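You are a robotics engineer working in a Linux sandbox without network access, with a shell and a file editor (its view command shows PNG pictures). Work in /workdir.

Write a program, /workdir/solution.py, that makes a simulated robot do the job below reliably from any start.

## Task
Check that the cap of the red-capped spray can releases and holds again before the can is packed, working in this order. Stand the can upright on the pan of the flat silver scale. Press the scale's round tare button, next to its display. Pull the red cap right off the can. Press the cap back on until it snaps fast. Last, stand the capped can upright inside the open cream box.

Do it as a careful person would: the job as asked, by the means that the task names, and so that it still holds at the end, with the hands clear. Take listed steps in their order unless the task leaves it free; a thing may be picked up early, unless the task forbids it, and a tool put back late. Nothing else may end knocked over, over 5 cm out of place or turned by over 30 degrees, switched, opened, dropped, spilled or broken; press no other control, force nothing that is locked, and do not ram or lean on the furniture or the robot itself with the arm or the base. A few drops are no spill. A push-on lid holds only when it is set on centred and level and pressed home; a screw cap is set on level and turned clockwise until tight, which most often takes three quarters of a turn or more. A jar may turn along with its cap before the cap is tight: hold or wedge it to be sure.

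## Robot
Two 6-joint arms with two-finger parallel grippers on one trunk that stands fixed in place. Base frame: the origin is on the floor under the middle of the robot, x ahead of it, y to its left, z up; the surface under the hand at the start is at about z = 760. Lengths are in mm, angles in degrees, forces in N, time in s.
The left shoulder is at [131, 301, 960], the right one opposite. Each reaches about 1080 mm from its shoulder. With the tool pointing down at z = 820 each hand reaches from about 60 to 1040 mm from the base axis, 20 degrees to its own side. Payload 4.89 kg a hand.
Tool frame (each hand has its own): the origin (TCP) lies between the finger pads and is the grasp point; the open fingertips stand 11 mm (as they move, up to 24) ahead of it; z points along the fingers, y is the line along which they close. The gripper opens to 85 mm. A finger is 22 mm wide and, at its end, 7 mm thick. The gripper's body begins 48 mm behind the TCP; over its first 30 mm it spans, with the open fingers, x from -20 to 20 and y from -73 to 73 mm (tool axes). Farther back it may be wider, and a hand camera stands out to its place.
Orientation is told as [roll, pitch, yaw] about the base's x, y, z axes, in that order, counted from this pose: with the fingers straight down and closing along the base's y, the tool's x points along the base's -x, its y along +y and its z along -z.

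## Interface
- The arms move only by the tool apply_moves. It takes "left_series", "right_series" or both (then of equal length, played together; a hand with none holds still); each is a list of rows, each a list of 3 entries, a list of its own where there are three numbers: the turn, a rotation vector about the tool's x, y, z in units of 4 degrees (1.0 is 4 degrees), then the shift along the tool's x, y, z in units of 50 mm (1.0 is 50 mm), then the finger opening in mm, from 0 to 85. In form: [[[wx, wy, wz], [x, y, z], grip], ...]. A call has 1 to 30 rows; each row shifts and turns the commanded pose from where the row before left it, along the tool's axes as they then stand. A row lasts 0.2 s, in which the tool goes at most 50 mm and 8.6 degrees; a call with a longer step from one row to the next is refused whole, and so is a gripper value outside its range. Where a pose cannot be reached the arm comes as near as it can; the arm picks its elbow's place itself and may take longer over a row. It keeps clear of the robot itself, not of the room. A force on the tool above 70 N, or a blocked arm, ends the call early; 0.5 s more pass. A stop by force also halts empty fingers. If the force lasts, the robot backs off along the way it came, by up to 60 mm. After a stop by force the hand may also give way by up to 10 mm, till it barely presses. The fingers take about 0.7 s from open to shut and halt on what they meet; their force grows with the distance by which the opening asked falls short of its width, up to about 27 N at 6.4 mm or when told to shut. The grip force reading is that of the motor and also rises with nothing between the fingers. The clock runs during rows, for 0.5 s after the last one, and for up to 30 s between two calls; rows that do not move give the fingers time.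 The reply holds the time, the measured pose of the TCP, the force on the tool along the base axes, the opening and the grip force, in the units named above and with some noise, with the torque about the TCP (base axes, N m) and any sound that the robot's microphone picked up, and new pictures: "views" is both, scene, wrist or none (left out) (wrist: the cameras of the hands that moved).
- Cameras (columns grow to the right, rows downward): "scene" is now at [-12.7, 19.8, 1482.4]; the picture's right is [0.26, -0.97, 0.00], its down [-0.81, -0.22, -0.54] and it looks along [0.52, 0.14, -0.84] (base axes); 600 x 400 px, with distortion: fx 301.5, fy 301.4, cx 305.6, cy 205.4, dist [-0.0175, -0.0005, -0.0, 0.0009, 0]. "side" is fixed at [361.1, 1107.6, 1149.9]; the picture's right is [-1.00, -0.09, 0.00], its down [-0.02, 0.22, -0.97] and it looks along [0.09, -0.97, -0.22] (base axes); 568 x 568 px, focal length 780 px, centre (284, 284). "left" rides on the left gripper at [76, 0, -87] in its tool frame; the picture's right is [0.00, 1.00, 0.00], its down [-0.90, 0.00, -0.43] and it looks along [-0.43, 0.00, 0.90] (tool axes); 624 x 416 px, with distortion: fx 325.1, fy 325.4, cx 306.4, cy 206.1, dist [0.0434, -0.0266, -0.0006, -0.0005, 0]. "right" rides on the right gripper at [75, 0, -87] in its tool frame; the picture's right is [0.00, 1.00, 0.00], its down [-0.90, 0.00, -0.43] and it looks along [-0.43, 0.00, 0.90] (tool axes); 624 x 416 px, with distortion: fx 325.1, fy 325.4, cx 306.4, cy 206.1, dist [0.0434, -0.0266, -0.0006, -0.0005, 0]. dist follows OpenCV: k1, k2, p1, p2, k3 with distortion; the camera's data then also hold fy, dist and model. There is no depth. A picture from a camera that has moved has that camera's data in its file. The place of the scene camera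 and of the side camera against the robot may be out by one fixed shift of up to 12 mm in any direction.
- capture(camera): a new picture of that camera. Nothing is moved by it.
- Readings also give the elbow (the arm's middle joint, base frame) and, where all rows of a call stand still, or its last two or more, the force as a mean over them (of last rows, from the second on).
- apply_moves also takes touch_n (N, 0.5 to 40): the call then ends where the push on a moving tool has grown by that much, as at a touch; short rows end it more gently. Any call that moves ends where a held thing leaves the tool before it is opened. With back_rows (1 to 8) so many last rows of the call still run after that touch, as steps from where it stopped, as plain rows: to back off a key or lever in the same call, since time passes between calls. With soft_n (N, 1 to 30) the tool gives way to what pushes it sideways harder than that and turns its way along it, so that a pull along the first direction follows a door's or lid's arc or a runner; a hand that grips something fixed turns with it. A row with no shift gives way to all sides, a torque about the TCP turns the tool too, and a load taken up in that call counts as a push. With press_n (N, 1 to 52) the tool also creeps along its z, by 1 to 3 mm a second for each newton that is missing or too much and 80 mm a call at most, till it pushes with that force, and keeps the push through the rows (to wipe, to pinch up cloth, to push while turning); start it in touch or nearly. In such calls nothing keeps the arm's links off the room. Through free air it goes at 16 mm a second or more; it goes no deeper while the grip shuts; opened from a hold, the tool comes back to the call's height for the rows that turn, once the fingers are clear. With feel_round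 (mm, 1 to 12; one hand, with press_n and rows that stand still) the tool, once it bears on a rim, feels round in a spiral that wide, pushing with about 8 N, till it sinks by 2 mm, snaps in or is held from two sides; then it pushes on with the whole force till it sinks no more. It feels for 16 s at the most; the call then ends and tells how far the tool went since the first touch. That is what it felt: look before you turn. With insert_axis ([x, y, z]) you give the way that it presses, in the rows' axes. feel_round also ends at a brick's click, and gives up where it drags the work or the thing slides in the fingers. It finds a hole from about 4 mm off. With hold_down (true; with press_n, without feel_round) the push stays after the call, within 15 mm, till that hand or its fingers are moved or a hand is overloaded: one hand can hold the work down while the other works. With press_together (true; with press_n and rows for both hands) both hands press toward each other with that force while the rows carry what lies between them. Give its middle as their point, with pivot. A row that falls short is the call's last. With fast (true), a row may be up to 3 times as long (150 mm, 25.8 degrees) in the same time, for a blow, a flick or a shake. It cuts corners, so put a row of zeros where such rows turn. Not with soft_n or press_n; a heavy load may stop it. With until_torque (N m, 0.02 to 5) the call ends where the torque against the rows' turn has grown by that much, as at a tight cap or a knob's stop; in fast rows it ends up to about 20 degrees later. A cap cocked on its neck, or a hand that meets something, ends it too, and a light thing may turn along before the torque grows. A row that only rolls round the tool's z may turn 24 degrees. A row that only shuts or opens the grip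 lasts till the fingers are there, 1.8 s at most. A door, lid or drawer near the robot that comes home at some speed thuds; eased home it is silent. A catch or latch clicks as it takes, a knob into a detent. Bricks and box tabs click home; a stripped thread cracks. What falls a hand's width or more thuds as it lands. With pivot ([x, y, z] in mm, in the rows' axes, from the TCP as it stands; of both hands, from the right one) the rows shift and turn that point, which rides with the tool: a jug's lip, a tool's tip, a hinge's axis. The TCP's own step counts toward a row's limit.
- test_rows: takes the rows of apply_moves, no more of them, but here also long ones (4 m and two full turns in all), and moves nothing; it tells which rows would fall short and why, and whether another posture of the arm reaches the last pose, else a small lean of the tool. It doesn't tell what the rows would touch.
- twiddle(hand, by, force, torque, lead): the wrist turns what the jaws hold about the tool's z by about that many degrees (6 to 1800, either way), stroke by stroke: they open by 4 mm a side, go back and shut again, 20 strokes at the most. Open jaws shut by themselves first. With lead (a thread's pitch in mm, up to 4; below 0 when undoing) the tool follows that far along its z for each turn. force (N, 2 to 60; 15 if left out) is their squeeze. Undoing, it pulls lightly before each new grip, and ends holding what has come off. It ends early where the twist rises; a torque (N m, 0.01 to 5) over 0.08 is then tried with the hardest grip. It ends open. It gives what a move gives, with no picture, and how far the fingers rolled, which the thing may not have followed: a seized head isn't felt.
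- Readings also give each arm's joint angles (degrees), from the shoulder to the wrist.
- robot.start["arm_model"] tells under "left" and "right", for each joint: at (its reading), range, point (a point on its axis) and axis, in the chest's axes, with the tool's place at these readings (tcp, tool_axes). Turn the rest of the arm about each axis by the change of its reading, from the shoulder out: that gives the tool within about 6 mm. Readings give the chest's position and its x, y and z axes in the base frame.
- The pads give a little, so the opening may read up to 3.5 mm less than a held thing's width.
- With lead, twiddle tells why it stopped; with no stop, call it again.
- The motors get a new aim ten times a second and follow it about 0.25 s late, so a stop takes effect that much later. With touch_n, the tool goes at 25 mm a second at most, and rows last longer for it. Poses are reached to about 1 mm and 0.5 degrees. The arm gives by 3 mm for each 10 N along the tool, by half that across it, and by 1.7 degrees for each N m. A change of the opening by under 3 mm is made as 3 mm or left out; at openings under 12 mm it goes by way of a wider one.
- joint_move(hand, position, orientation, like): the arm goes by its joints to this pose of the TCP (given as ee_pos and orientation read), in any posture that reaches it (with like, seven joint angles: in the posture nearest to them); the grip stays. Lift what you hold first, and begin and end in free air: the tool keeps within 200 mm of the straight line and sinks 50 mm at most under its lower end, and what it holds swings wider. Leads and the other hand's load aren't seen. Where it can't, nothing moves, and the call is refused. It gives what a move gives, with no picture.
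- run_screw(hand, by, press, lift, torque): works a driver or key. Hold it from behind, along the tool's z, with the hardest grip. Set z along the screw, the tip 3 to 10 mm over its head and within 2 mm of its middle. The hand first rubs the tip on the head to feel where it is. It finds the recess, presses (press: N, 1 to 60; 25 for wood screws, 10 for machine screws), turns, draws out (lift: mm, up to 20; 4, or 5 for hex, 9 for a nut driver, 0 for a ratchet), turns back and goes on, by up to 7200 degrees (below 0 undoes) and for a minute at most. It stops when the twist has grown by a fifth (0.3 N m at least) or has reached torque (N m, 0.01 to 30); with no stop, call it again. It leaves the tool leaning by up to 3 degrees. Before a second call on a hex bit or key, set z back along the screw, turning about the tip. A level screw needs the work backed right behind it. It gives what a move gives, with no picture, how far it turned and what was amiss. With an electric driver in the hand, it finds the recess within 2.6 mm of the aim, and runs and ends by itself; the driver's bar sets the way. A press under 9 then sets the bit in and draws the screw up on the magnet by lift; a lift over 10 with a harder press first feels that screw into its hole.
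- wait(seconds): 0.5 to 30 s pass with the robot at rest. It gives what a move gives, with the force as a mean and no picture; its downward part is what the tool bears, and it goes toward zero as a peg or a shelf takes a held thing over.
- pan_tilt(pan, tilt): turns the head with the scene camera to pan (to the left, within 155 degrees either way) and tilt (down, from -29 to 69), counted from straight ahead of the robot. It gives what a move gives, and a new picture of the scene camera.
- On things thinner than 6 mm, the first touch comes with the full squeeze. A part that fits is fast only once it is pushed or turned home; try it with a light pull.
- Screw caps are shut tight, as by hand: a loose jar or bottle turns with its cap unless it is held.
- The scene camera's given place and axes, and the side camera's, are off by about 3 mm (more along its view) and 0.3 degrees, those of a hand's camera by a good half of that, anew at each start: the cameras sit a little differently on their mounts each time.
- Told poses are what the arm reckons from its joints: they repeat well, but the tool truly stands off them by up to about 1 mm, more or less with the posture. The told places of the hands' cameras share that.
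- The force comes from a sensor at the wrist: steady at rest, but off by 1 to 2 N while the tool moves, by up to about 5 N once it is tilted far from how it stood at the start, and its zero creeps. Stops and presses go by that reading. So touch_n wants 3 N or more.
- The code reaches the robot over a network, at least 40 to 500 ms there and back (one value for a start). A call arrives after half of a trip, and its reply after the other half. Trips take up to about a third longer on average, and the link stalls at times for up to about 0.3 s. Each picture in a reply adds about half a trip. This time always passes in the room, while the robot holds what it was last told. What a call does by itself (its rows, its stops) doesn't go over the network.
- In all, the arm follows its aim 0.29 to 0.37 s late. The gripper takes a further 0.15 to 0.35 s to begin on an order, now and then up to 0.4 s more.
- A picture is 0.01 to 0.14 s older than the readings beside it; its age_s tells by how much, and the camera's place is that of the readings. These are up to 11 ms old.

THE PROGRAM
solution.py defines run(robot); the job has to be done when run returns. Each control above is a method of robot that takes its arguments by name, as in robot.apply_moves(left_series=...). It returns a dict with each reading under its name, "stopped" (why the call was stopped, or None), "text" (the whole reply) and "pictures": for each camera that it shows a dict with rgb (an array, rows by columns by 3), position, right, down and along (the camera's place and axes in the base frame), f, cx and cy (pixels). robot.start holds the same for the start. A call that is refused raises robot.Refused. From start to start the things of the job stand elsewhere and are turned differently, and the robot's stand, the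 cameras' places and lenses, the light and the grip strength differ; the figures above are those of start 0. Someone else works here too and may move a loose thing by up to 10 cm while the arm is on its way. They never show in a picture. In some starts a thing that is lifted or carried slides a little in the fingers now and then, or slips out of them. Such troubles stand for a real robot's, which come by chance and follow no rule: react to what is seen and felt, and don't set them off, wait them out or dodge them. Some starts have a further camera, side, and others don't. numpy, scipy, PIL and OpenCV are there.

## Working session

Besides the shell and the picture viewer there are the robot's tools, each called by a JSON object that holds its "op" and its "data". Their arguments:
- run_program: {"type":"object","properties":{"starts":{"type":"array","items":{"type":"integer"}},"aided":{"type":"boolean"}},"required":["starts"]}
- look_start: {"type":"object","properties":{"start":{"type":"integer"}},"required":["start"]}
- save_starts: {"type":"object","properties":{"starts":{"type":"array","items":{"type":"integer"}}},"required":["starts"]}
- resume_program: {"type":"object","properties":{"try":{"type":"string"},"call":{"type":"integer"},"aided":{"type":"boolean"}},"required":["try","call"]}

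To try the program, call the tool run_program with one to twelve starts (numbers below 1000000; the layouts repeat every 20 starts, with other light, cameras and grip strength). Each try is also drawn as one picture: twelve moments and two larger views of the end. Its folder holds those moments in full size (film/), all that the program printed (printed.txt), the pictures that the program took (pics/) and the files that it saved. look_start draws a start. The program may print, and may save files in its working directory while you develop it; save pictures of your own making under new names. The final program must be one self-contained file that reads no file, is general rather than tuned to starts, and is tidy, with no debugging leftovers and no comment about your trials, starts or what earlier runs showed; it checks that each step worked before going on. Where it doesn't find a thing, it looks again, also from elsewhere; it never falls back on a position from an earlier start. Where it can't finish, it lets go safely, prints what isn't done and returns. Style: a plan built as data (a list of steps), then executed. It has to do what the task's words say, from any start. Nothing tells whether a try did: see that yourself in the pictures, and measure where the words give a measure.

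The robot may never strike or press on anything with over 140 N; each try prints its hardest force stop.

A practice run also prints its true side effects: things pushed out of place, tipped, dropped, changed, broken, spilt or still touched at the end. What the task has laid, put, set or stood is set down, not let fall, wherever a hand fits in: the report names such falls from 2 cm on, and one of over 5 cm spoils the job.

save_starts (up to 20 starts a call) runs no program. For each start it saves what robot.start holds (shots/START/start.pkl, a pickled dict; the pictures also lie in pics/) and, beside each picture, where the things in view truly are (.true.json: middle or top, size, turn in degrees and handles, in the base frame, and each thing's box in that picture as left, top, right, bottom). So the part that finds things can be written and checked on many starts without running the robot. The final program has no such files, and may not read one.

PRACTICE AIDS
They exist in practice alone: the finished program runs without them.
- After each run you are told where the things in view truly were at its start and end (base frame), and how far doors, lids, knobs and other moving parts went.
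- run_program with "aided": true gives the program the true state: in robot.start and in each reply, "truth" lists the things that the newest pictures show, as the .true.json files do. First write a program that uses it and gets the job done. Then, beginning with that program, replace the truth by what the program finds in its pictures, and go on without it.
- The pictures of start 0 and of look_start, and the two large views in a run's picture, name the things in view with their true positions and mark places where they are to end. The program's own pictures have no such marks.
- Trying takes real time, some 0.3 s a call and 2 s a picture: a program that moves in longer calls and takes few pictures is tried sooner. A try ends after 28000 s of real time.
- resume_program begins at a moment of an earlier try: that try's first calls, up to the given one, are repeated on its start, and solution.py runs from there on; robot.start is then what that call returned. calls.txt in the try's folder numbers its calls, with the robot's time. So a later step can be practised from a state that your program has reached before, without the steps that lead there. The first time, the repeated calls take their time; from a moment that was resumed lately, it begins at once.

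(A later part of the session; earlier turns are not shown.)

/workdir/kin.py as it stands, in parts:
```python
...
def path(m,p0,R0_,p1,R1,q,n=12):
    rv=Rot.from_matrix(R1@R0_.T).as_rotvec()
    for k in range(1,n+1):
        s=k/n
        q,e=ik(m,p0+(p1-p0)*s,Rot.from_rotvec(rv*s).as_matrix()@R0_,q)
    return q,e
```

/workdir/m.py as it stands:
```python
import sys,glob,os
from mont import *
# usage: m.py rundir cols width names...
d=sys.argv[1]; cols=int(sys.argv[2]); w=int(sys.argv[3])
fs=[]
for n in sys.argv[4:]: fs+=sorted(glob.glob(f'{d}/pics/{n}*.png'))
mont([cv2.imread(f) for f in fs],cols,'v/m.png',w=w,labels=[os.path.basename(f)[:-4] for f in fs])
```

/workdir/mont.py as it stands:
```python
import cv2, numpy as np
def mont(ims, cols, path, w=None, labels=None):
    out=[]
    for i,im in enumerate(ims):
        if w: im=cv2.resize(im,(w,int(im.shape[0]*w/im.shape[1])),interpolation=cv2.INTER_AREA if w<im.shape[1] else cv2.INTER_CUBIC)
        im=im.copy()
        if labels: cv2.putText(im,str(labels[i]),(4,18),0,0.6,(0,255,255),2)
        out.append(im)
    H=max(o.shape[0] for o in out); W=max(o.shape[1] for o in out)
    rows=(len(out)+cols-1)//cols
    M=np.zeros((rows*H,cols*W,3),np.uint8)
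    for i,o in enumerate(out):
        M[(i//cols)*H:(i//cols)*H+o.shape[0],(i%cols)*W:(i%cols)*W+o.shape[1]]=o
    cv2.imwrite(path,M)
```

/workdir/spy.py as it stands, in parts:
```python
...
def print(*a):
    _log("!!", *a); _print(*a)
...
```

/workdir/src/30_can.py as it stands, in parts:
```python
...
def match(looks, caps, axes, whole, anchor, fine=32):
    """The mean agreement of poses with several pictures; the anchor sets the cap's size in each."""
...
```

```bash
cd /workdir && cat > lg.py <<'E'
import sys,re
# usage: lg.py run from to [width]
run=sys.argv[1]; a=int(sys.argv[2]); b=int(sys.argv[3]); w=int(sys.argv[4]) if len(sys.argv)>4 else 230
n=0; last=None
for l in open(f'runs/{run}/log.txt'):
    m=re.match(r'(\d+) ',l)
    if m: n=int(m.group(1))
    if a<=n<=b:
        l=l.rstrip()
        l=re.sub(r'stopped in row \d+ \(\w+ hand\): the force on the tool changed by as much as was asked[^|]*?(?=heard|\|\||$)','TOUCH ',l)
        l=re.sub(r'stopped in row \d+ \(\w+ hand\): ','STOP ',l)
        l=l.replace(', ',',').replace('.0,',',').replace('.0]',']').replace('  ',' ')
        l=re.sub(r'^(\d+ \w+ \w) (?:\w+>)*(\w+>\w+) ',r'\1 \2 ',l)
        if '||' in l:
            h,t=l.split('||')
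            if t==last: l=h
            last=t
        print(l[:w])
E
python3 lg.py 005_start7 0 150
```

```text
1 capt s survey>picture t-1 None None F None g None None || can [429,-51,841] 0 lid [429,-51,913] 0 box [523,-299] 83.0
   = find_scale Flat(513.3,274.4,0.2 s1.00)
   = find_box Flat(537.8,-297.6,82.7 s0.92)
   = find_can Can[438.7,-47.8,916.6] ax[-0.04,0.01,1] [[0.86,0.65]]
2 appl r park>travel t6 [431.5,-550.5,1150.1] [0,0.1,0] F [0.7,0.1,-0.8] g 85.1 0.1 
3 appl l look_at_scale>travel t8 [426.1,274.3,1030.1] [0,-0.2,0] F [0.5,0.2,0] g 85.1 0.0 
4 capt l picture>picture t-1 None None F None g None None 
   = find_scale Flat(501.8,270.3,0.1 s0.99)
5 appl l locate_can>travel t11 [447.9,39.4,1079.9] [-0.2,0.1,-50.9] F [-0.2,0.2,0] g 85.1 0.0 
6 capt l picture>picture t-1 None None F None g None None 
7 appl l locate_can>travel t13 [353,-35.7,1080.5] [0,0,-50.8] F [0.2,0,-0.2] g 85.1 0.1 
8 capt l picture>picture t-1 None None F None g None None 
   = find_can Can[431,-52.4,913.2] ax[-0.02,0.02,1] [[0.94,0.74],[0.95,0.78]]
   = refine_can xy Can[432,-53.6,913] ax[0,0,1] [[0.89,0.72],[0.91,0.72]]
9 appl l pick>travel t17 [432.9,-53,1029.3] [0.1,0,-51.8] F [-0.4,-0.4,0.2] g 85.1 0.1 
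10 appl l pick>travel t18 [431.5,-53.9,985.5] [0.1,-0.1,-51.8] F [0.4,-0.1,0.6] g 85.1 0.2 
11 capt l picture>picture t-1 None None F None g None None 
   = refine_can xy Can[431.3,-53.5,913] ax[0,0,1] [[0.89,0.54]]
12 appl l pick>descend t23 [431.2,-53.5,910.3] [-0.2,0.2,-51.8] F [-0.1,0.2,0.2] g 85.1 0.0 
13 capt l picture>picture t-1 None None F None g None None 
   = refine_can xy Can[431.3,-53.4,913] ax[0,0,1] [[0.69,0.55]]
14 appl l close_on>set_fingers t25 [430.8,-53.7,910.5] [-0.1,0.2,-51.8] F [-0.6,-0.3,3] g 66.0 40.7 
15 appl l stand_on_pan>hold_at t27 [431.9,-53.9,953.1] [-0.2,0.2,-51.8] F [-0.2,-0.4,-3.5] g 66.0 40.7 || can [430,-51,883] 0 lid [430,-51,955] 0 box [523,-299] 83.0
16 capt l picture>picture t-1 None None F None g None None 
   = refine_can Can[435.9,-57.7,931.7] ax[0,-0,1] [[0.47,0.66]]
17 appl l stand_on_pan>hold_at t32 [519.7,270,953.5] [0.1,-0.1,0.2] F [-0.2,-0.7,-3.3] g 66.0 40.5 || can [517,271,884] 0 lid [516,270,956] 0 box [523,-299] 83.0
18 capt l picture>picture t-1 None None F None g None None 
   = refine_can Can[516.6,270.5,956.4] ax[-0.03,-0.01,1] [[0.93,0.42]]
19 appl l set_down>hold_at t35 [522.9,268,938] [0,1.8,0.2] F [0.3,-0.2,-3.2] g 66.0 40.6 || can [518,269,868] 2 lid [520,268,940] 2 box [523,-299] 83.0
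20 appl l set_down>hold_at t37 [522.7,268.3,929.3] [0,1.8,0.2] F [0.1,-0.2,-3.1] g 66.0 40.8 TOUCH || can [517,269,860] 2 lid [519,268,932] 2 box [523,-299] 83.0
21 appl l set_down>set_fingers t39 [522.8,268.3,929.3] [0,1.8,0.2] F [0.2,0.1,0] g 85.1 0.1 || can [515,269,859] 0 lid [515,269,931] 0 box [523,-299] 83.0
22 appl l set_down>withdraw t40 [522.3,268.1,1030.2] [0,1.8,0.2] F [-0.1,-0.1,-0.6] g 85.1 0.1 
23 appl l locate_can>travel t42 [483.3,344.1,1079.5] [-0.2,-0.4,-18.6] F [-0.3,-0.4,-0.3] g 85.1 0.1 
24 capt l picture>picture t-1 None None F None g None None 
25 appl l locate_can>travel t44 [447.5,229.6,1079.6] [0.1,0,-18] F [0.2,-0.1,0] g 85.1 0.1 
26 capt l picture>picture t-1 None None F None g None None 
   = find_can Can[516.9,269.2,930.7] ax[-0.02,0.01,1] [[0.95,0.78],[0.95,0.74]]
   = refine_can xy Can[518.2,268.8,931] ax[0,0,1] [[0.91,0.73],[0.92,0.7]]
27 appl l press_tare>travel t48 [416.3,215.7,1030.7] [0.1,0.2,-0.1] F [0.2,0.1,-0.2] g 0.0 32.8 
28 appl l press_tare>travel t50 [416.4,215.3,851.1] [0,0,0.4] F [-0.3,-0.3,-0.2] g 0.0 32.7 
29 capt l picture>picture t-1 None None F None g None None 
   = find_button [414.4,215.7,781]
30 appl l press_tare t51 [413.9,215.8,811.5] [0,0.1,-0.2] F [0,-0.2,-0.3] g 0.0 33.7 
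31 appl l press_tare t55 [414.1,215.7,803.1] [0,0.1,0.4] F [0,-0.4,1.6] g 0.0 30.5 TOUCH heard: click 
32 appl l press_tare t57 [416.4,215.2,850.2] [0,0,-0.1] F [0.1,-0.2,-0.7] g 0.0 33.4 
33 wait l press_tare t60 [416.4,215.2,850.2] [0,0,-0.1] F [0.1,-0.5,-0.6] g 0.0 32.6 
34 capt l picture>picture t-1 None None F None g None None 
   = shows_zero True
35 appl l travel>withdraw t63 [415.9,215.2,1031.1] [-0.1,-0.3,0.4] F [0.1,-0.7,-1] g 0.0 32.9 
36 appl l locate_can>travel t65 [482.3,343.6,1079.7] [0.1,0.1,-18.5] F [-0.3,-0.5,-0.5] g 85.1 0.0 
37 capt l picture>picture t-1 None None F None g None None 
38 appl l locate_can>travel t67 [444.2,229.5,1080.3] [0.2,0.1,-18.4] F [0.4,-0.1,-0.6] g 85.1 0.0 
39 capt l picture>picture t-1 None None F None g None None 
   = find_can Can[517.2,269,930.6] ax[-0.03,0.01,1] [[0.95,0.78],[0.95,0.74]]
   = refine_can xy Can[518.4,268.5,931] ax[0,0,1] [[0.9,0.74],[0.92,0.7]]
40 appl l hold_body>travel t73 [552.3,393.9,1029] [-3.6,85.2,71.6] F [2.2,-4.1,-1.9] g 85.1 0.0 
41 appl l hold_body>travel t75 [550.6,393.5,871.8] [2.4,85.4,77.6] F [2.6,-4.1,-2] g 85.1 0.0 
42 capt l picture>picture t-1 None None F None g None None 
   = refine_can xy Can[513.6,267,931] ax[0,0,1] [[0.88,0.93]]
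43 appl l pull_cap>hold_body t78 [518,269.3,858.4] [2.8,84.7,77.8] F [2.7,-3.5,-2.3] g 85.1 0.1 
44 appl l close_on>set_fingers t80 [518.1,269.6,858.5] [3,84.6,78] F [2.6,-4.2,-1.2] g 65.1 40.7 || can [517,268,859] 0 lid [517,268,931] 0 box [523,-299] 83.0
45 appl r hold_cap>travel t85 [517.3,268.4,1030] [-0.1,-4.6,56.3] F [0.1,1,-0.3] g 85.1 0.1 
46 appl r hold_cap>travel t87 [518.3,268.8,1001.6] [0,-4.8,56.3] F [0,0,0.2] g 85.1 0.2 
47 capt r picture>picture t-1 None None F None g None None 
   = refine_can xy Can[518.5,270.1,931] ax[0,-0,1] [[0.81,0.63]]
48 appl r hold_cap>descend t92 [518.2,269.6,929.4] [0,-4.8,56.3] F [-0.1,0.6,-0.1] g 85.1 0.1 
49 wait r hold_cap>steady_force t94 [518.2,269.6,929.3] [0,-4.8,56.3] F [-0.1,0.4,0] g 85.1 0.0 
50 appl r close_on>set_fingers t96 [518,269.6,929.6] [0.1,-4.7,56.4] F [-0.7,-0.1,0.1] g 65.1 40.1 || can [517,267,859] 0 lid [517,267,931] 0 box [523,-299] 83.0
51 wait r ease>steady_force t98 [518,269.6,929.6] [0.1,-4.7,56.4] F [0.1,-0.3,1.5] g 65.1 39.8 || can [517,268,859] 0 lid [517,268,931] 0 box [523,-299] 83.0
52 appl r hold_cap>ease t99 [518.4,269.6,929.7] [0.2,-4.7,56.4] F [-2,0.8,0.3] g 65.1 39.9 
53 wait r ease>steady_force t101 [518.4,269.6,929.7] [0.2,-4.7,56.3] F [-2.8,0.5,0.1] g 65.1 40.3 
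54 appl r hold_cap>ease t102 [517.7,269.6,929.8] [0.1,-4.8,56.2] F [1.7,-0.5,0.2] g 65.1 39.8 || can [517,267,859] 0 lid [517,268,931] 0 box [523,-299] 83.0
55 wait r ease>steady_force t104 [517.7,269.6,929.8] [0.1,-4.8,56.2] F [2.1,0.1,0.2] g 65.1 39.9 || can [517,268,859] 0 lid [517,268,931] 0 box [523,-299] 83.0
56 appl r hold_cap>ease t106 [518.2,269.6,929.7] [0.1,-4.8,56.2] F [0.5,0.5,0.2] g 65.1 39.2 
57 wait r ease>steady_force t107 [518.3,269.6,929.7] [0.1,-4.8,56.2] F [0.2,0.3,0.2] g 65.1 39.8 
58 capt r picture>picture t-1 None None F None g None None 
   = refine_can Can[516.6,266.9,935] ax[-0.05,-0.06,1] [[0.97,0]]
59 appl r pull_cap t109 [518.1,269.6,932.9] [0.1,-4.8,56.5] F [0.2,0,-0.5] g 65.1 39.6 heard: pop || can [517,268,859] 0 lid [517,268,935] 0 box [523,-299] 83.0
60 appl r pull_cap t112 [518.5,269,1004.5] [0.1,-4.8,56.5] F [0.6,0,-0.3] g 65.1 40.0 || can [517,268,859] 0 lid [517,267,1006] 0 box [523,-299] 83.0
61 capt l picture>picture t-1 None None F None g None None 
62 capt r picture>picture t-1 None None F None g None None 
   = refine_can Can[516.5,267.2,1010.1] ax[-0.02,-0.03,1] [[0.96,0]]
63 appl r press_cap>hold_at t115 [525.8,278.8,943.5] [0,-3.2,56.5] F [0,0.3,-0.4] g 65.1 39.9 || can [517,267,859] 0 lid [525,277,945] 2 box [523,-299] 83.0
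64 appl r press_cap>hold_at t118 [525.1,277.4,940.1] [-0.2,-2.7,56] F [-0.3,-0.1,0.3] g 65.1 39.8 TOUCH || can [517,268,859] 0 lid [524,276,942] 2 box [523,-299] 83.0
65 appl r press_cap t119 [525.1,277.2,939.6] [0,-2.8,56] F [-1.7,-2.1,3.9] g 65.1 39.2 || can [517,268,859] 0 lid [524,275,941] 2 box [523,-299] 83.0
66 appl r press_cap t121 [524.7,276.8,938.4] [0,-2.6,56] F [-3.1,-4.5,7.5] g 65.1 39.8 || can [517,268,859] 0 lid [524,275,940] 3 box [523,-299] 83.0
67 appl r press_cap t122 [524.6,277,936.2] [0.1,-2.5,56] F [-4.5,-5.4,8.3] g 65.1 39.3 || can [518,268,859] 0 lid [524,276,938] 5 box [523,-299] 83.0
68 appl r press_cap t124 [524.4,276.9,933.5] [0.1,-2.4,56] F [-4.7,-5.6,9.6] g 64.9 39.7 || can [518,268,859] 0 lid [524,276,935] 8 box [523,-299] 83.0
69 appl r press_cap t126 [524.4,276.9,931] [0.2,-2.5,56] F [-6,-5.3,11.2] g 64.9 39.8 || can [518,268,859] 0 lid [524,277,933] 11 box [523,-299] 83.0
70 appl r press_cap t128 [524.1,276.8,930.8] [0.3,-2.8,56] F [-5.1,-5.4,15] g 64.9 39.9 || can [518,268,859] 0 lid [524,277,933] 10 box [523,-299] 83.0
71 appl r press_cap t129 [524,276.8,930.7] [0.5,-3,56] F [-5.8,-6.2,20.2] g 64.9 39.6 || can [518,269,859] 0 lid [524,277,933] 10 box [523,-299] 83.0
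72 appl r press_cap t131 [524.1,276.9,930.4] [0.4,-3.1,55.9] F [-6.3,-7,25.2] g 64.9 39.4 
73 appl r press_cap t132 [524.7,277.6,925.7] [0.1,-3.2,55.9] F [-5,-3.4,22.2] g 64.9 39.8 || can [518,268,859] 0 lid [524,276,932] 10 box [523,-299] 83.0
74 appl r press_cap t134 [524.9,277.7,925.6] [0.4,-3.3,55.9] F [-6.2,-3.8,27] g 64.9 40.3 
75 appl r press_cap t136 [525,277.8,925.5] [0.6,-3.4,56] F [-6.1,-4.2,31.6] g 64.9 39.2 || can [518,268,859] 0 lid [524,276,933] 11 box [523,-299] 83.0
76 appl r press_cap t138 [525.1,277.9,925.4] [0.7,-3.4,56.1] F [-7,-6.1,36.8] g 64.9 39.7 || can [518,269,859] 0 lid [525,276,933] 11 box [523,-299] 83.0
77 appl r press_cap t139 [525.1,277.9,925.3] [0.8,-3.7,56] F [-4.6,-3.5,42.1] g 64.9 39.5 || can [518,269,859] 0 lid [525,277,933] 11 box [523,-299] 83.0
78 appl r press_cap t141 [525.1,278,925.2] [1,-3.7,56] F [-4.5,-3.4,45.1] g 64.9 39.8 
79 appl r press_cap t142 [525.3,278.1,924.8] [1.4,-3.7,56] F [-4.3,-4.3,50.4] g 64.9 39.8 
80 appl r press_cap t144 [525.3,278.2,925.9] [0.2,-3,56] F [-0.3,-0.9,2.3] g 64.9 38.0 || can [517,268,859] 0 lid [525,277,934] 12 box [523,-299] 83.0
81 appl r press_cap>set_fingers t146 [525.4,278.1,925.1] [0.2,-3,56] F [0,0,-0.4] g 85.1 0.0 || can [517,268,859] 0 lid [525,276,933] 12 box [523,-299] 83.0
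82 appl r hold_cap>descend t147 [518.2,268.2,927.9] [0,-2.6,56] F [0,0.2,-0.1] g 85.1 0.1 
83 wait r hold_cap>steady_force t149 [518.1,268.3,928] [0,-2.6,56] F [0.1,0.5,-0.3] g 85.1 0.1 
84 appl r close_on>set_fingers t151 [518.1,268.2,928.1] [0,-2.6,56] F [0,-0.1,-0.5] g 64.9 40.6 || can [517,268,859] 0 lid [524,277,933] 12 box [523,-299] 83.0
85 wait r ease>steady_force t153 [518.1,268.3,928.1] [0,-2.6,56] F [0,0,-0.7] g 64.9 40.4 
86 appl l press_cap>set_fingers t154 [518.2,269.4,858.5] [0.9,84.7,75.6] F [3,-3.2,-2.5] g 85.1 0.1 
87 appl r press_cap t156 [518.7,269.1,937.5] [0,-2.6,56] F [-0.2,-0.1,-0.4] g 64.9 41.0 || can [517,268,859] 0 lid [525,278,942] 12 box [523,-299] 83.0
88 wait r press_cap>steady_force t157 [518.7,269,937.5] [0,-2.6,56] F [-0.4,0.2,-0.7] g 64.9 40.7 
89 appl r press_cap t160 [518.1,268.5,928.3] [0,-2.5,56] F [-0.6,-0.4,0.5] g 64.9 40.4 TOUCH || can [517,268,859] 0 lid [524,277,933] 12 box [523,-299] 83.0
90 appl l close_on>set_fingers t162 [518.2,269.5,858.5] [0.7,84.6,75.4] F [2.9,-3.5,-2.6] g 65.1 41.2 
!! press the cap back on: the cap does not hold the can
91 wait l regroup t165 [518.2,269.5,858.5] [0.7,84.6,75.3] F [3,-3.3,-2.4] g 65.1 40.4 
92 capt r picture>picture t-1 None None F None g None None 
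   = refine_can Can[524.7,278.1,936.3] ax[0.21,0.33,0.92] [[0.86,0]]
93 appl r press_cap>hold_at t167 [517.8,268.8,939.1] [-0.3,-25.2,56.2] F [-4.7,-6.7,3.5] g 64.9 40.0 || can [519,271,860] 2 lid [522,275,947] 11 box [523,-299] 83.0
94 appl r press_cap>hold_at t169 [517.5,269.1,939.8] [0.1,-25.7,56] F [-0.4,-0.6,1.2] g 64.9 40.3 TOUCH || can [519,271,860] 2 lid [522,276,948] 11 box [523,-299] 83.0
95 appl r press_cap t170 [517.7,269.9,939.8] [0.1,-25.5,56.1] F [-1.8,-3.6,6.1] g 64.9 40.4 || can [519,272,860] 2 lid [522,276,948] 11 box [523,-299] 83.0
96 appl r press_cap t172 [517.3,269.4,938.4] [0.1,-25.5,56.1] F [-2.4,-4.7,9.6] g 64.9 40.6 || can [519,272,860] 2 lid [522,276,947] 10 box [523,-299] 83.0
97 appl r press_cap t174 [517.4,269.2,936] [0.1,-25.5,56] F [-3.6,-5,10.6] g 64.9 40.5 || can [519,272,860] 2 lid [523,276,944] 7 box [523,-299] 83.0
98 appl r press_cap t175 [517.7,269.6,931.7] [0.1,-25.4,56] F [-4,-5.2,9.5] g 64.9 40.4 || can [520,272,860] 2 lid [524,278,941] 2 box [523,-299] 83.0
99 appl r press_cap t177 [517.6,269.3,929.2] [0.1,-25.5,56] F [-4.2,-5.8,10] g 64.9 40.8 || can [520,272,860] 2 lid [525,279,938] 2 box [523,-299] 83.0
100 appl r press_cap t179 [517.7,269.2,928] [0.2,-25.8,56.1] F [-4.6,-6.1,13.2] g 64.9 40.9 || can [520,272,860] 2 lid [525,279,937] 3 box [523,-299] 83.0
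101 appl r press_cap t180 [517.8,269.3,927.6] [-0.1,-25.8,56.2] F [-5,-7,17.6] g 64.9 40.7 || can [520,272,860] 2 lid [525,280,937] 4 box [523,-299] 83.0
102 appl r press_cap t182 [517.4,269.2,927.4] [-0.2,-26,56.2] F [-5.9,-7.9,23.4] g 64.9 40.2 
103 appl r press_cap t184 [517.3,269.1,926.8] [-0.7,-26.2,56.3] F [-6.1,-8,28.1] g 64.9 41.4 || can [520,272,860] 2 lid [525,280,936] 5 box [523,-299] 83.0
104 appl r press_cap t185 [517,268.9,926.3] [-1,-26.4,56.3] F [-5.5,-8.1,31.7] g 64.9 41.2 || can [520,272,860] 2 lid [525,280,936] 6 box [523,-299] 83.0
105 appl r press_cap t187 [517.3,268.5,925.7] [-1.1,-26.6,56.4] F [-5.5,-8.2,35.7] g 64.9 41.2 || can [520,272,860] 2 lid [525,280,935] 6 box [523,-299] 83.0
106 appl r press_cap t189 [517.3,269.8,917.9] [-0.2,-26.6,56.6] F [-3.2,-5.5,26.7] g 65.1 40.5 || can [519,272,859] 1 lid [523,278,933] 6 box [523,-299] 83.0
107 appl r press_cap t190 [517.6,270,915.1] [-0.1,-26.9,56.6] F [-3.8,-4.6,26.8] g 65.6 40.1 
108 appl r press_cap t192 [517.6,269.9,915.1] [-0.1,-27.1,56.6] F [-4.1,-5.6,32.3] g 65.6 40.7 
109 appl r press_cap t194 [517.5,269.7,915] [-0.1,-27.3,56.6] F [-5.3,-7.3,37.6] g 65.6 40.2 || can [519,272,859] 1 lid [523,277,933] 6 box [523,-299] 83.0
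110 appl r press_cap t195 [517.3,269.5,914.9] [-0.1,-27.5,56.5] F [-4.9,-6.9,42.5] g 65.6 40.7 || can [519,271,859] 1 lid [523,277,932] 6 box [523,-299] 83.0
111 appl r press_cap t197 [517.1,269.2,914.7] [-0.1,-27.7,56.5] F [-5.3,-8.3,49.5] g 65.6 41.4 || can [519,271,859] 1 lid [522,277,932] 6 box [523,-299] 83.0
112 appl r press_cap t199 [517.7,270.2,915.2] [-0.1,-26.3,56.5] F [-0.4,-0.6,6] g 65.6 40.4 || can [519,272,859] 1 lid [523,278,933] 7 box [523,-299] 83.0
113 appl r press_cap>set_fingers t201 [517.6,269.7,915.2] [-0.2,-26.3,56.7] F [0.4,1.2,0.9] g 85.1 0.1 || can [519,271,859] 1 lid [523,277,933] 6 box [523,-299] 83.0
114 appl r hold_cap>descend t202 [520.4,273,925.5] [0.3,-25,55.5] F [0.5,0.8,0.7] g 85.1 0.1 
115 wait r hold_cap>steady_force t204 [520.4,273,925.5] [0.3,-25.1,55.5] F [0.4,0.9,0.7] g 85.1 0.1 
116 appl r close_on>set_fingers t206 [520.2,273,925.6] [0.4,-25.1,55.5] F [0.2,1.2,1.4] g 65.1 40.2 
117 wait r ease>steady_force t207 [520.2,273,925.6] [0.4,-25.1,55.5] F [0.5,0.8,0.9] g 65.1 40.6 
118 appl l press_cap>set_fingers t209 [520.2,272.4,859.1] [2.2,84.9,76.9] F [2.7,-3.5,-2.8] g 85.1 0.0 
119 appl r press_cap t210 [520.9,271.1,938] [-0.3,-25.9,56.3] F [0.5,0.6,-3] g 65.1 40.8 || can [521,270,872] 1 lid [524,275,945] 5 box [523,-299] 83.0
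120 wait r press_cap>steady_force t212 [520.9,271.2,938.2] [-0.3,-26,56.3] F [0.5,0.8,-3] g 65.1 40.1 
121 appl r press_cap t215 [520.8,271,925.5] [0.2,-25.7,56.1] F [0.5,0.5,-1.9] g 65.1 40.7 TOUCH || can [520,270,859] 0 lid [523,275,932] 5 box [523,-299] 83.0
122 appl l press_cap>withdraw t217 [552.3,394,871.5] [2.3,84.8,77] F [2.6,-4,-2.6] g 85.1 0.0 || can [520,270,859] 0 lid [523,275,933] 5 box [523,-299] 83.0
123 appl l press_cap>withdraw t219 [550.9,393.5,1030.4] [-3.2,84.9,72.1] F [2.6,-3.8,-2.8] g 85.1 0.0 
124 appl r press_cap>set_fingers t221 [520.4,271.2,925.4] [0.1,-25.6,55.9] F [0.7,0.8,0.2] g 85.1 0.1 || can [520,268,859] 0 lid [522,273,932] 4 box [523,-299] 83.0
125 appl r press_cap>withdraw t222 [521.3,271,1030.2] [0.1,-25.6,55.9] F [0.6,0.9,0.3] g 85.1 0.0 
126 appl l park>travel t226 [429.9,550.2,1150.5] [-0.1,-0.1,-0.3] F [0.9,-0.6,-0.8] g 85.1 0.1 
127 appl r look_at_box>travel t230 [449.6,-319.5,1197.3] [0.1,-0.1,14.6] F [0.1,0.3,-0.3] g 85.1 0.1 
128 capt r picture>picture t-1 None None F None g None None 
   = find_box Flat(526.5,-297.1,83.0 s0.98)
129 appl r locate_can>travel t235 [440.2,254.5,1078.6] [-0.2,0,56] F [-0.1,0,0.1] g 85.1 0.1 
130 capt r picture>picture t-1 None None F None g None None 
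131 appl r locate_can>travel t237 [538.6,190.5,1080.3] [0.4,0.2,56.5] F [-0.3,0,-0.4] g 85.1 0.1 
132 capt r picture>picture t-1 None None F None g None None 
   = find_can Can[522,273.9,936.2] ax[-0,0.03,1] [[0.95,0.66],[0.94,0.71]]
   = refine_can xy Can[522.6,274.1,931] ax[0,0,1] [[0.8,0.65],[0.8,0.68]]
133 appl r pick>travel t241 [522.6,274.6,1028.8] [-0.2,-5.2,56.4] F [-0.4,0.1,0.4] g 85.1 0.1 
134 appl r pick>travel t243 [522,274.4,1002.2] [0.1,-5.7,56.4] F [0.1,0.4,0.4] g 85.1 0.0 
135 capt r picture>picture t-1 None None F None g None None 
   = refine_can xy Can[521.7,273.2,931] ax[0,0,1] [[0.76,0.52]]
136 appl r pick>descend t247 [522.6,273.7,928.1] [-0.1,-5.2,56.4] F [-0.1,0.2,-0.1] g 85.1 0.0 
137 capt r picture>picture t-1 None None F None g None None 
   = refine_can xy Can[521.4,272.1,931] ax[0,0,1] [[0.73,0.58]]
138 appl r close_on>set_fingers t250 [522.5,273.7,928.6] [-0.1,-5.2,56.4] F [-0.3,0.2,0] g 64.9 40.3 
139 appl r pack>hold_at t251 [523.6,276,953.5] [-0.1,-5.3,56.4] F [-0.2,0,-0.5] g 64.9 39.9 || can [520,268,859] 0 lid [523,275,957] 4 box [523,-299] 83.0
140 appl r pack>hold_at t256 [526.3,-44.1,952.5] [-0.1,-5.2,56.4] F [0,0.2,-0.2] g 64.9 40.8 || can [215,94,793] 90 lid [526,-45,956] 4 box [523,-299] 83.0
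141 capt r picture>picture t-1 None None F None g None None || can [212,93,793] 90 lid [526,-45,956] 4 box [523,-299] 83.0
   = refine_can Can[525.3,-45,961.2] ax[0.03,0.05,1] [[0.94,0.25]]
142 appl r pack>hold_at t260 [526.2,-44.6,1112.3] [-0.1,-8.8,56.3] F [0.6,0.3,-0.4] g 64.9 40.1 || can [212,93,793] 90 lid [526,-46,1116] 1 box [523,-299] 83.0
143 appl r pack>hold_at t264 [528.4,-297.9,1110.9] [0.1,-8.7,-6.8] F [-0.1,-0.1,-0.5] g 64.9 40.3 || can [212,93,793] 90 lid [527,-298,1114] 1 box [523,-299] 83.0
144 capt r picture>picture t-1 None None F None g None None || can [212,93,793] 90 lid [527,-297,1114] 1 box [523,-299] 83.0
   = refine_can Can[527.2,-296.2,1119.6] ax[0.12,-0.02,0.99] [[0.9,0.43]]
   = find_box Flat(526.7,-298.1,83.0 s0.47)
145 appl r pack>hold_at t266 [529.5,-300.3,1110.9] [0.4,-15.6,-7.2] F [-0.4,-0.1,-0.6] g 64.9 40.3 || can [212,93,793] 90 lid [528,-300,1114] 6 box [523,-299] 83.0
146 appl r set_down>hold_at t274 [528.6,-301,917.4] [-0.2,-15.9,-7.1] F [-0.5,0.2,-0.6] g 64.9 39.9 || can [212,93,793] 90 lid [527,-301,921] 7 box [523,-299] 83.0
147 appl r set_down>hold_at t278 [529,-301,891.9] [-0.2,-15.9,-7.1] F [-0.3,0.2,-0.1] g 64.9 40.4 || can [212,93,793] 90 lid [527,-301,895] 7 box [523,-299] 83.0
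148 appl r set_down>hold_at t280 [529,-300.9,917.2] [-0.2,-15.4,-6.6] F [-0.2,0.2,-0.4] g 64.9 40.2 || can [212,93,793] 90 lid [527,-301,921] 6 box [523,-299] 83.0
!! stand the can in the box: the can did not come to rest where it should
149 wait r regroup t282 [528.9,-300.9,917.1] [-0.2,-15.4,-6.6] F [-0.1,0.4,-0.4] g 64.9 40.3 || can [212,93,793] 90 lid [527,-301,920] 6 box [523,-299] 83.0
150 appl r pack>hold_at t286 [527.7,-301.8,1112.1] [0.4,-15.6,-7.2] F [-0.1,0.3,-0.9] g 64.9 39.8 || can [212,93,793] 90 lid [526,-302,1115] 6 box [523,-299] 83.0
```

```bash
cd /workdir && ls runs/005_start7/pics | grep png | tr '\n' ' ' && python3 m.py runs/005_start7 3 560 016 018 042 058 061 062 092 141 144
```

```text
000_left.png 000_right.png 000_scene.png 000_side.png 001_scene.png 005_left.png 007_left.png 010_left.png 014_left.png 017_left.png 020_left.png 023_left.png 030_left.png 033_left.png 037_left.png 044_left.png 047_left.png 050_left.png 054_left.png 061_right.png 075_right.png 079_left.png 080_right.png 116_right.png 158_right.png 161_right.png 163_right.png 166_right.png 168_right.png 173_right.png 177_right.png 186_right.png 195_right.png 204_right.png 213_right.png 222_right.png 231_right.png 240_right.png 
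```

View /workdir/v/m.png

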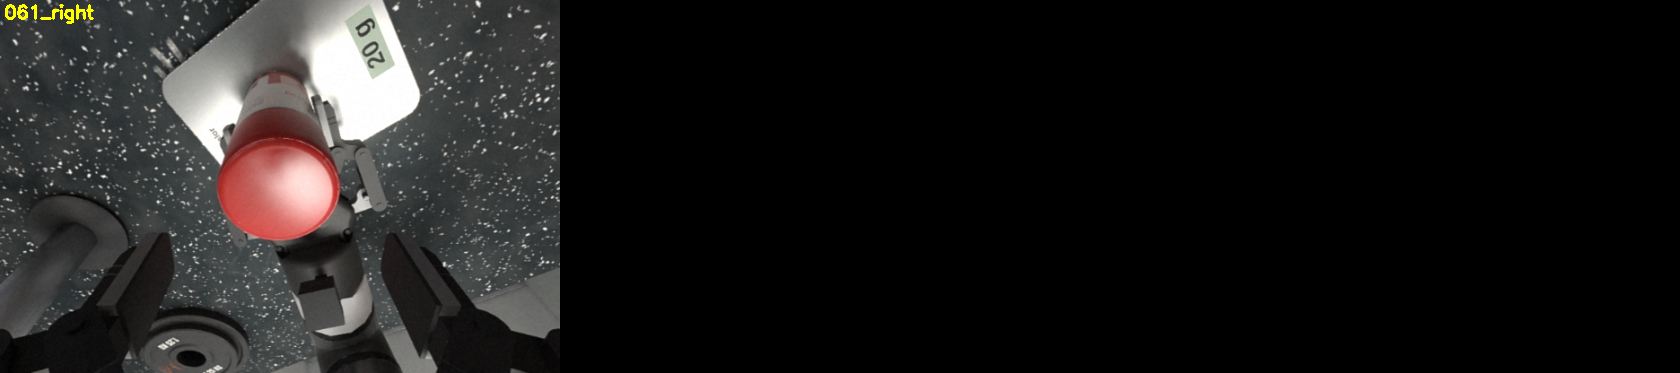

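```bash
cd /workdir && cat > pics.py <<'E'
import glob,json,re,os,sys
import numpy as np, cv2
from mont import mont
def load(f):
    p=json.load(open(f[:-4]+'.json')); p['rgb']=cv2.imread(f)[:,:,::-1].copy(); return p
def pictures(run):
    """call number -> dict(file, line, truth)"""
    fs=[f for f in sorted(glob.glob(f'runs/{run}/pics/*.png')) if not os.path.basename(f).startswith('000_')]
    out={}; k=0
    for l in open(f'runs/{run}/log.txt'):
        m=re.match(r'(\d+) (\w+) (\w) (\S+)',l)
        if m and (m.group(2) in('capt','pan_') or m.group(4).endswith('picture')) and k<len(fs):
            d=dict(file=fs[k],line=l,where=m.group(4)); k+=1
            t=re.search(r'\|\| can (\[.*?\]) (\S+) lid (\[.*?\]) (\S+) box (\[.*?\]) (\S+)',l)
            if t: d.update(can=np.array(eval(t.group(1))),can_tilt=eval(t.group(2)),lid=np.array(eval(t.group(3))),lid_tilt=eval(t.group(4)),box=eval(t.group(5)))
            out[int(m.group(1))]=d
    return out
if __name__=='__main__':
    P=pictures(sys.argv[1]); cols=int(sys.argv[2]); w=int(sys.argv[3]); ns=[int(x) for x in sys.argv[4:]]
    mont([cv2.imread(P[n]['file']) for n in ns],cols,'v/m.png',w=w,labels=ns)
E
cat runs/005_start7/pics/023_left.json; python3 pics.py 005_start7 3 560 16 18 42 58 61 62 92 141 144
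```

```text
{"position": [444.0, 268.5, 1040.4], "right": [-0.0042, 1.0, 0.0034], "down": [0.9019, 0.0024, 0.4319], "along": [0.4318, 0.0049, -0.9019], "f": 325.1, "cx": 306.4, "cy": 206.1, "fy": 325.4, "dist": [0.0434, -0.0266, -0.0006, -0.0005, 0], "model": "radial", "age_s": 0.02}
```

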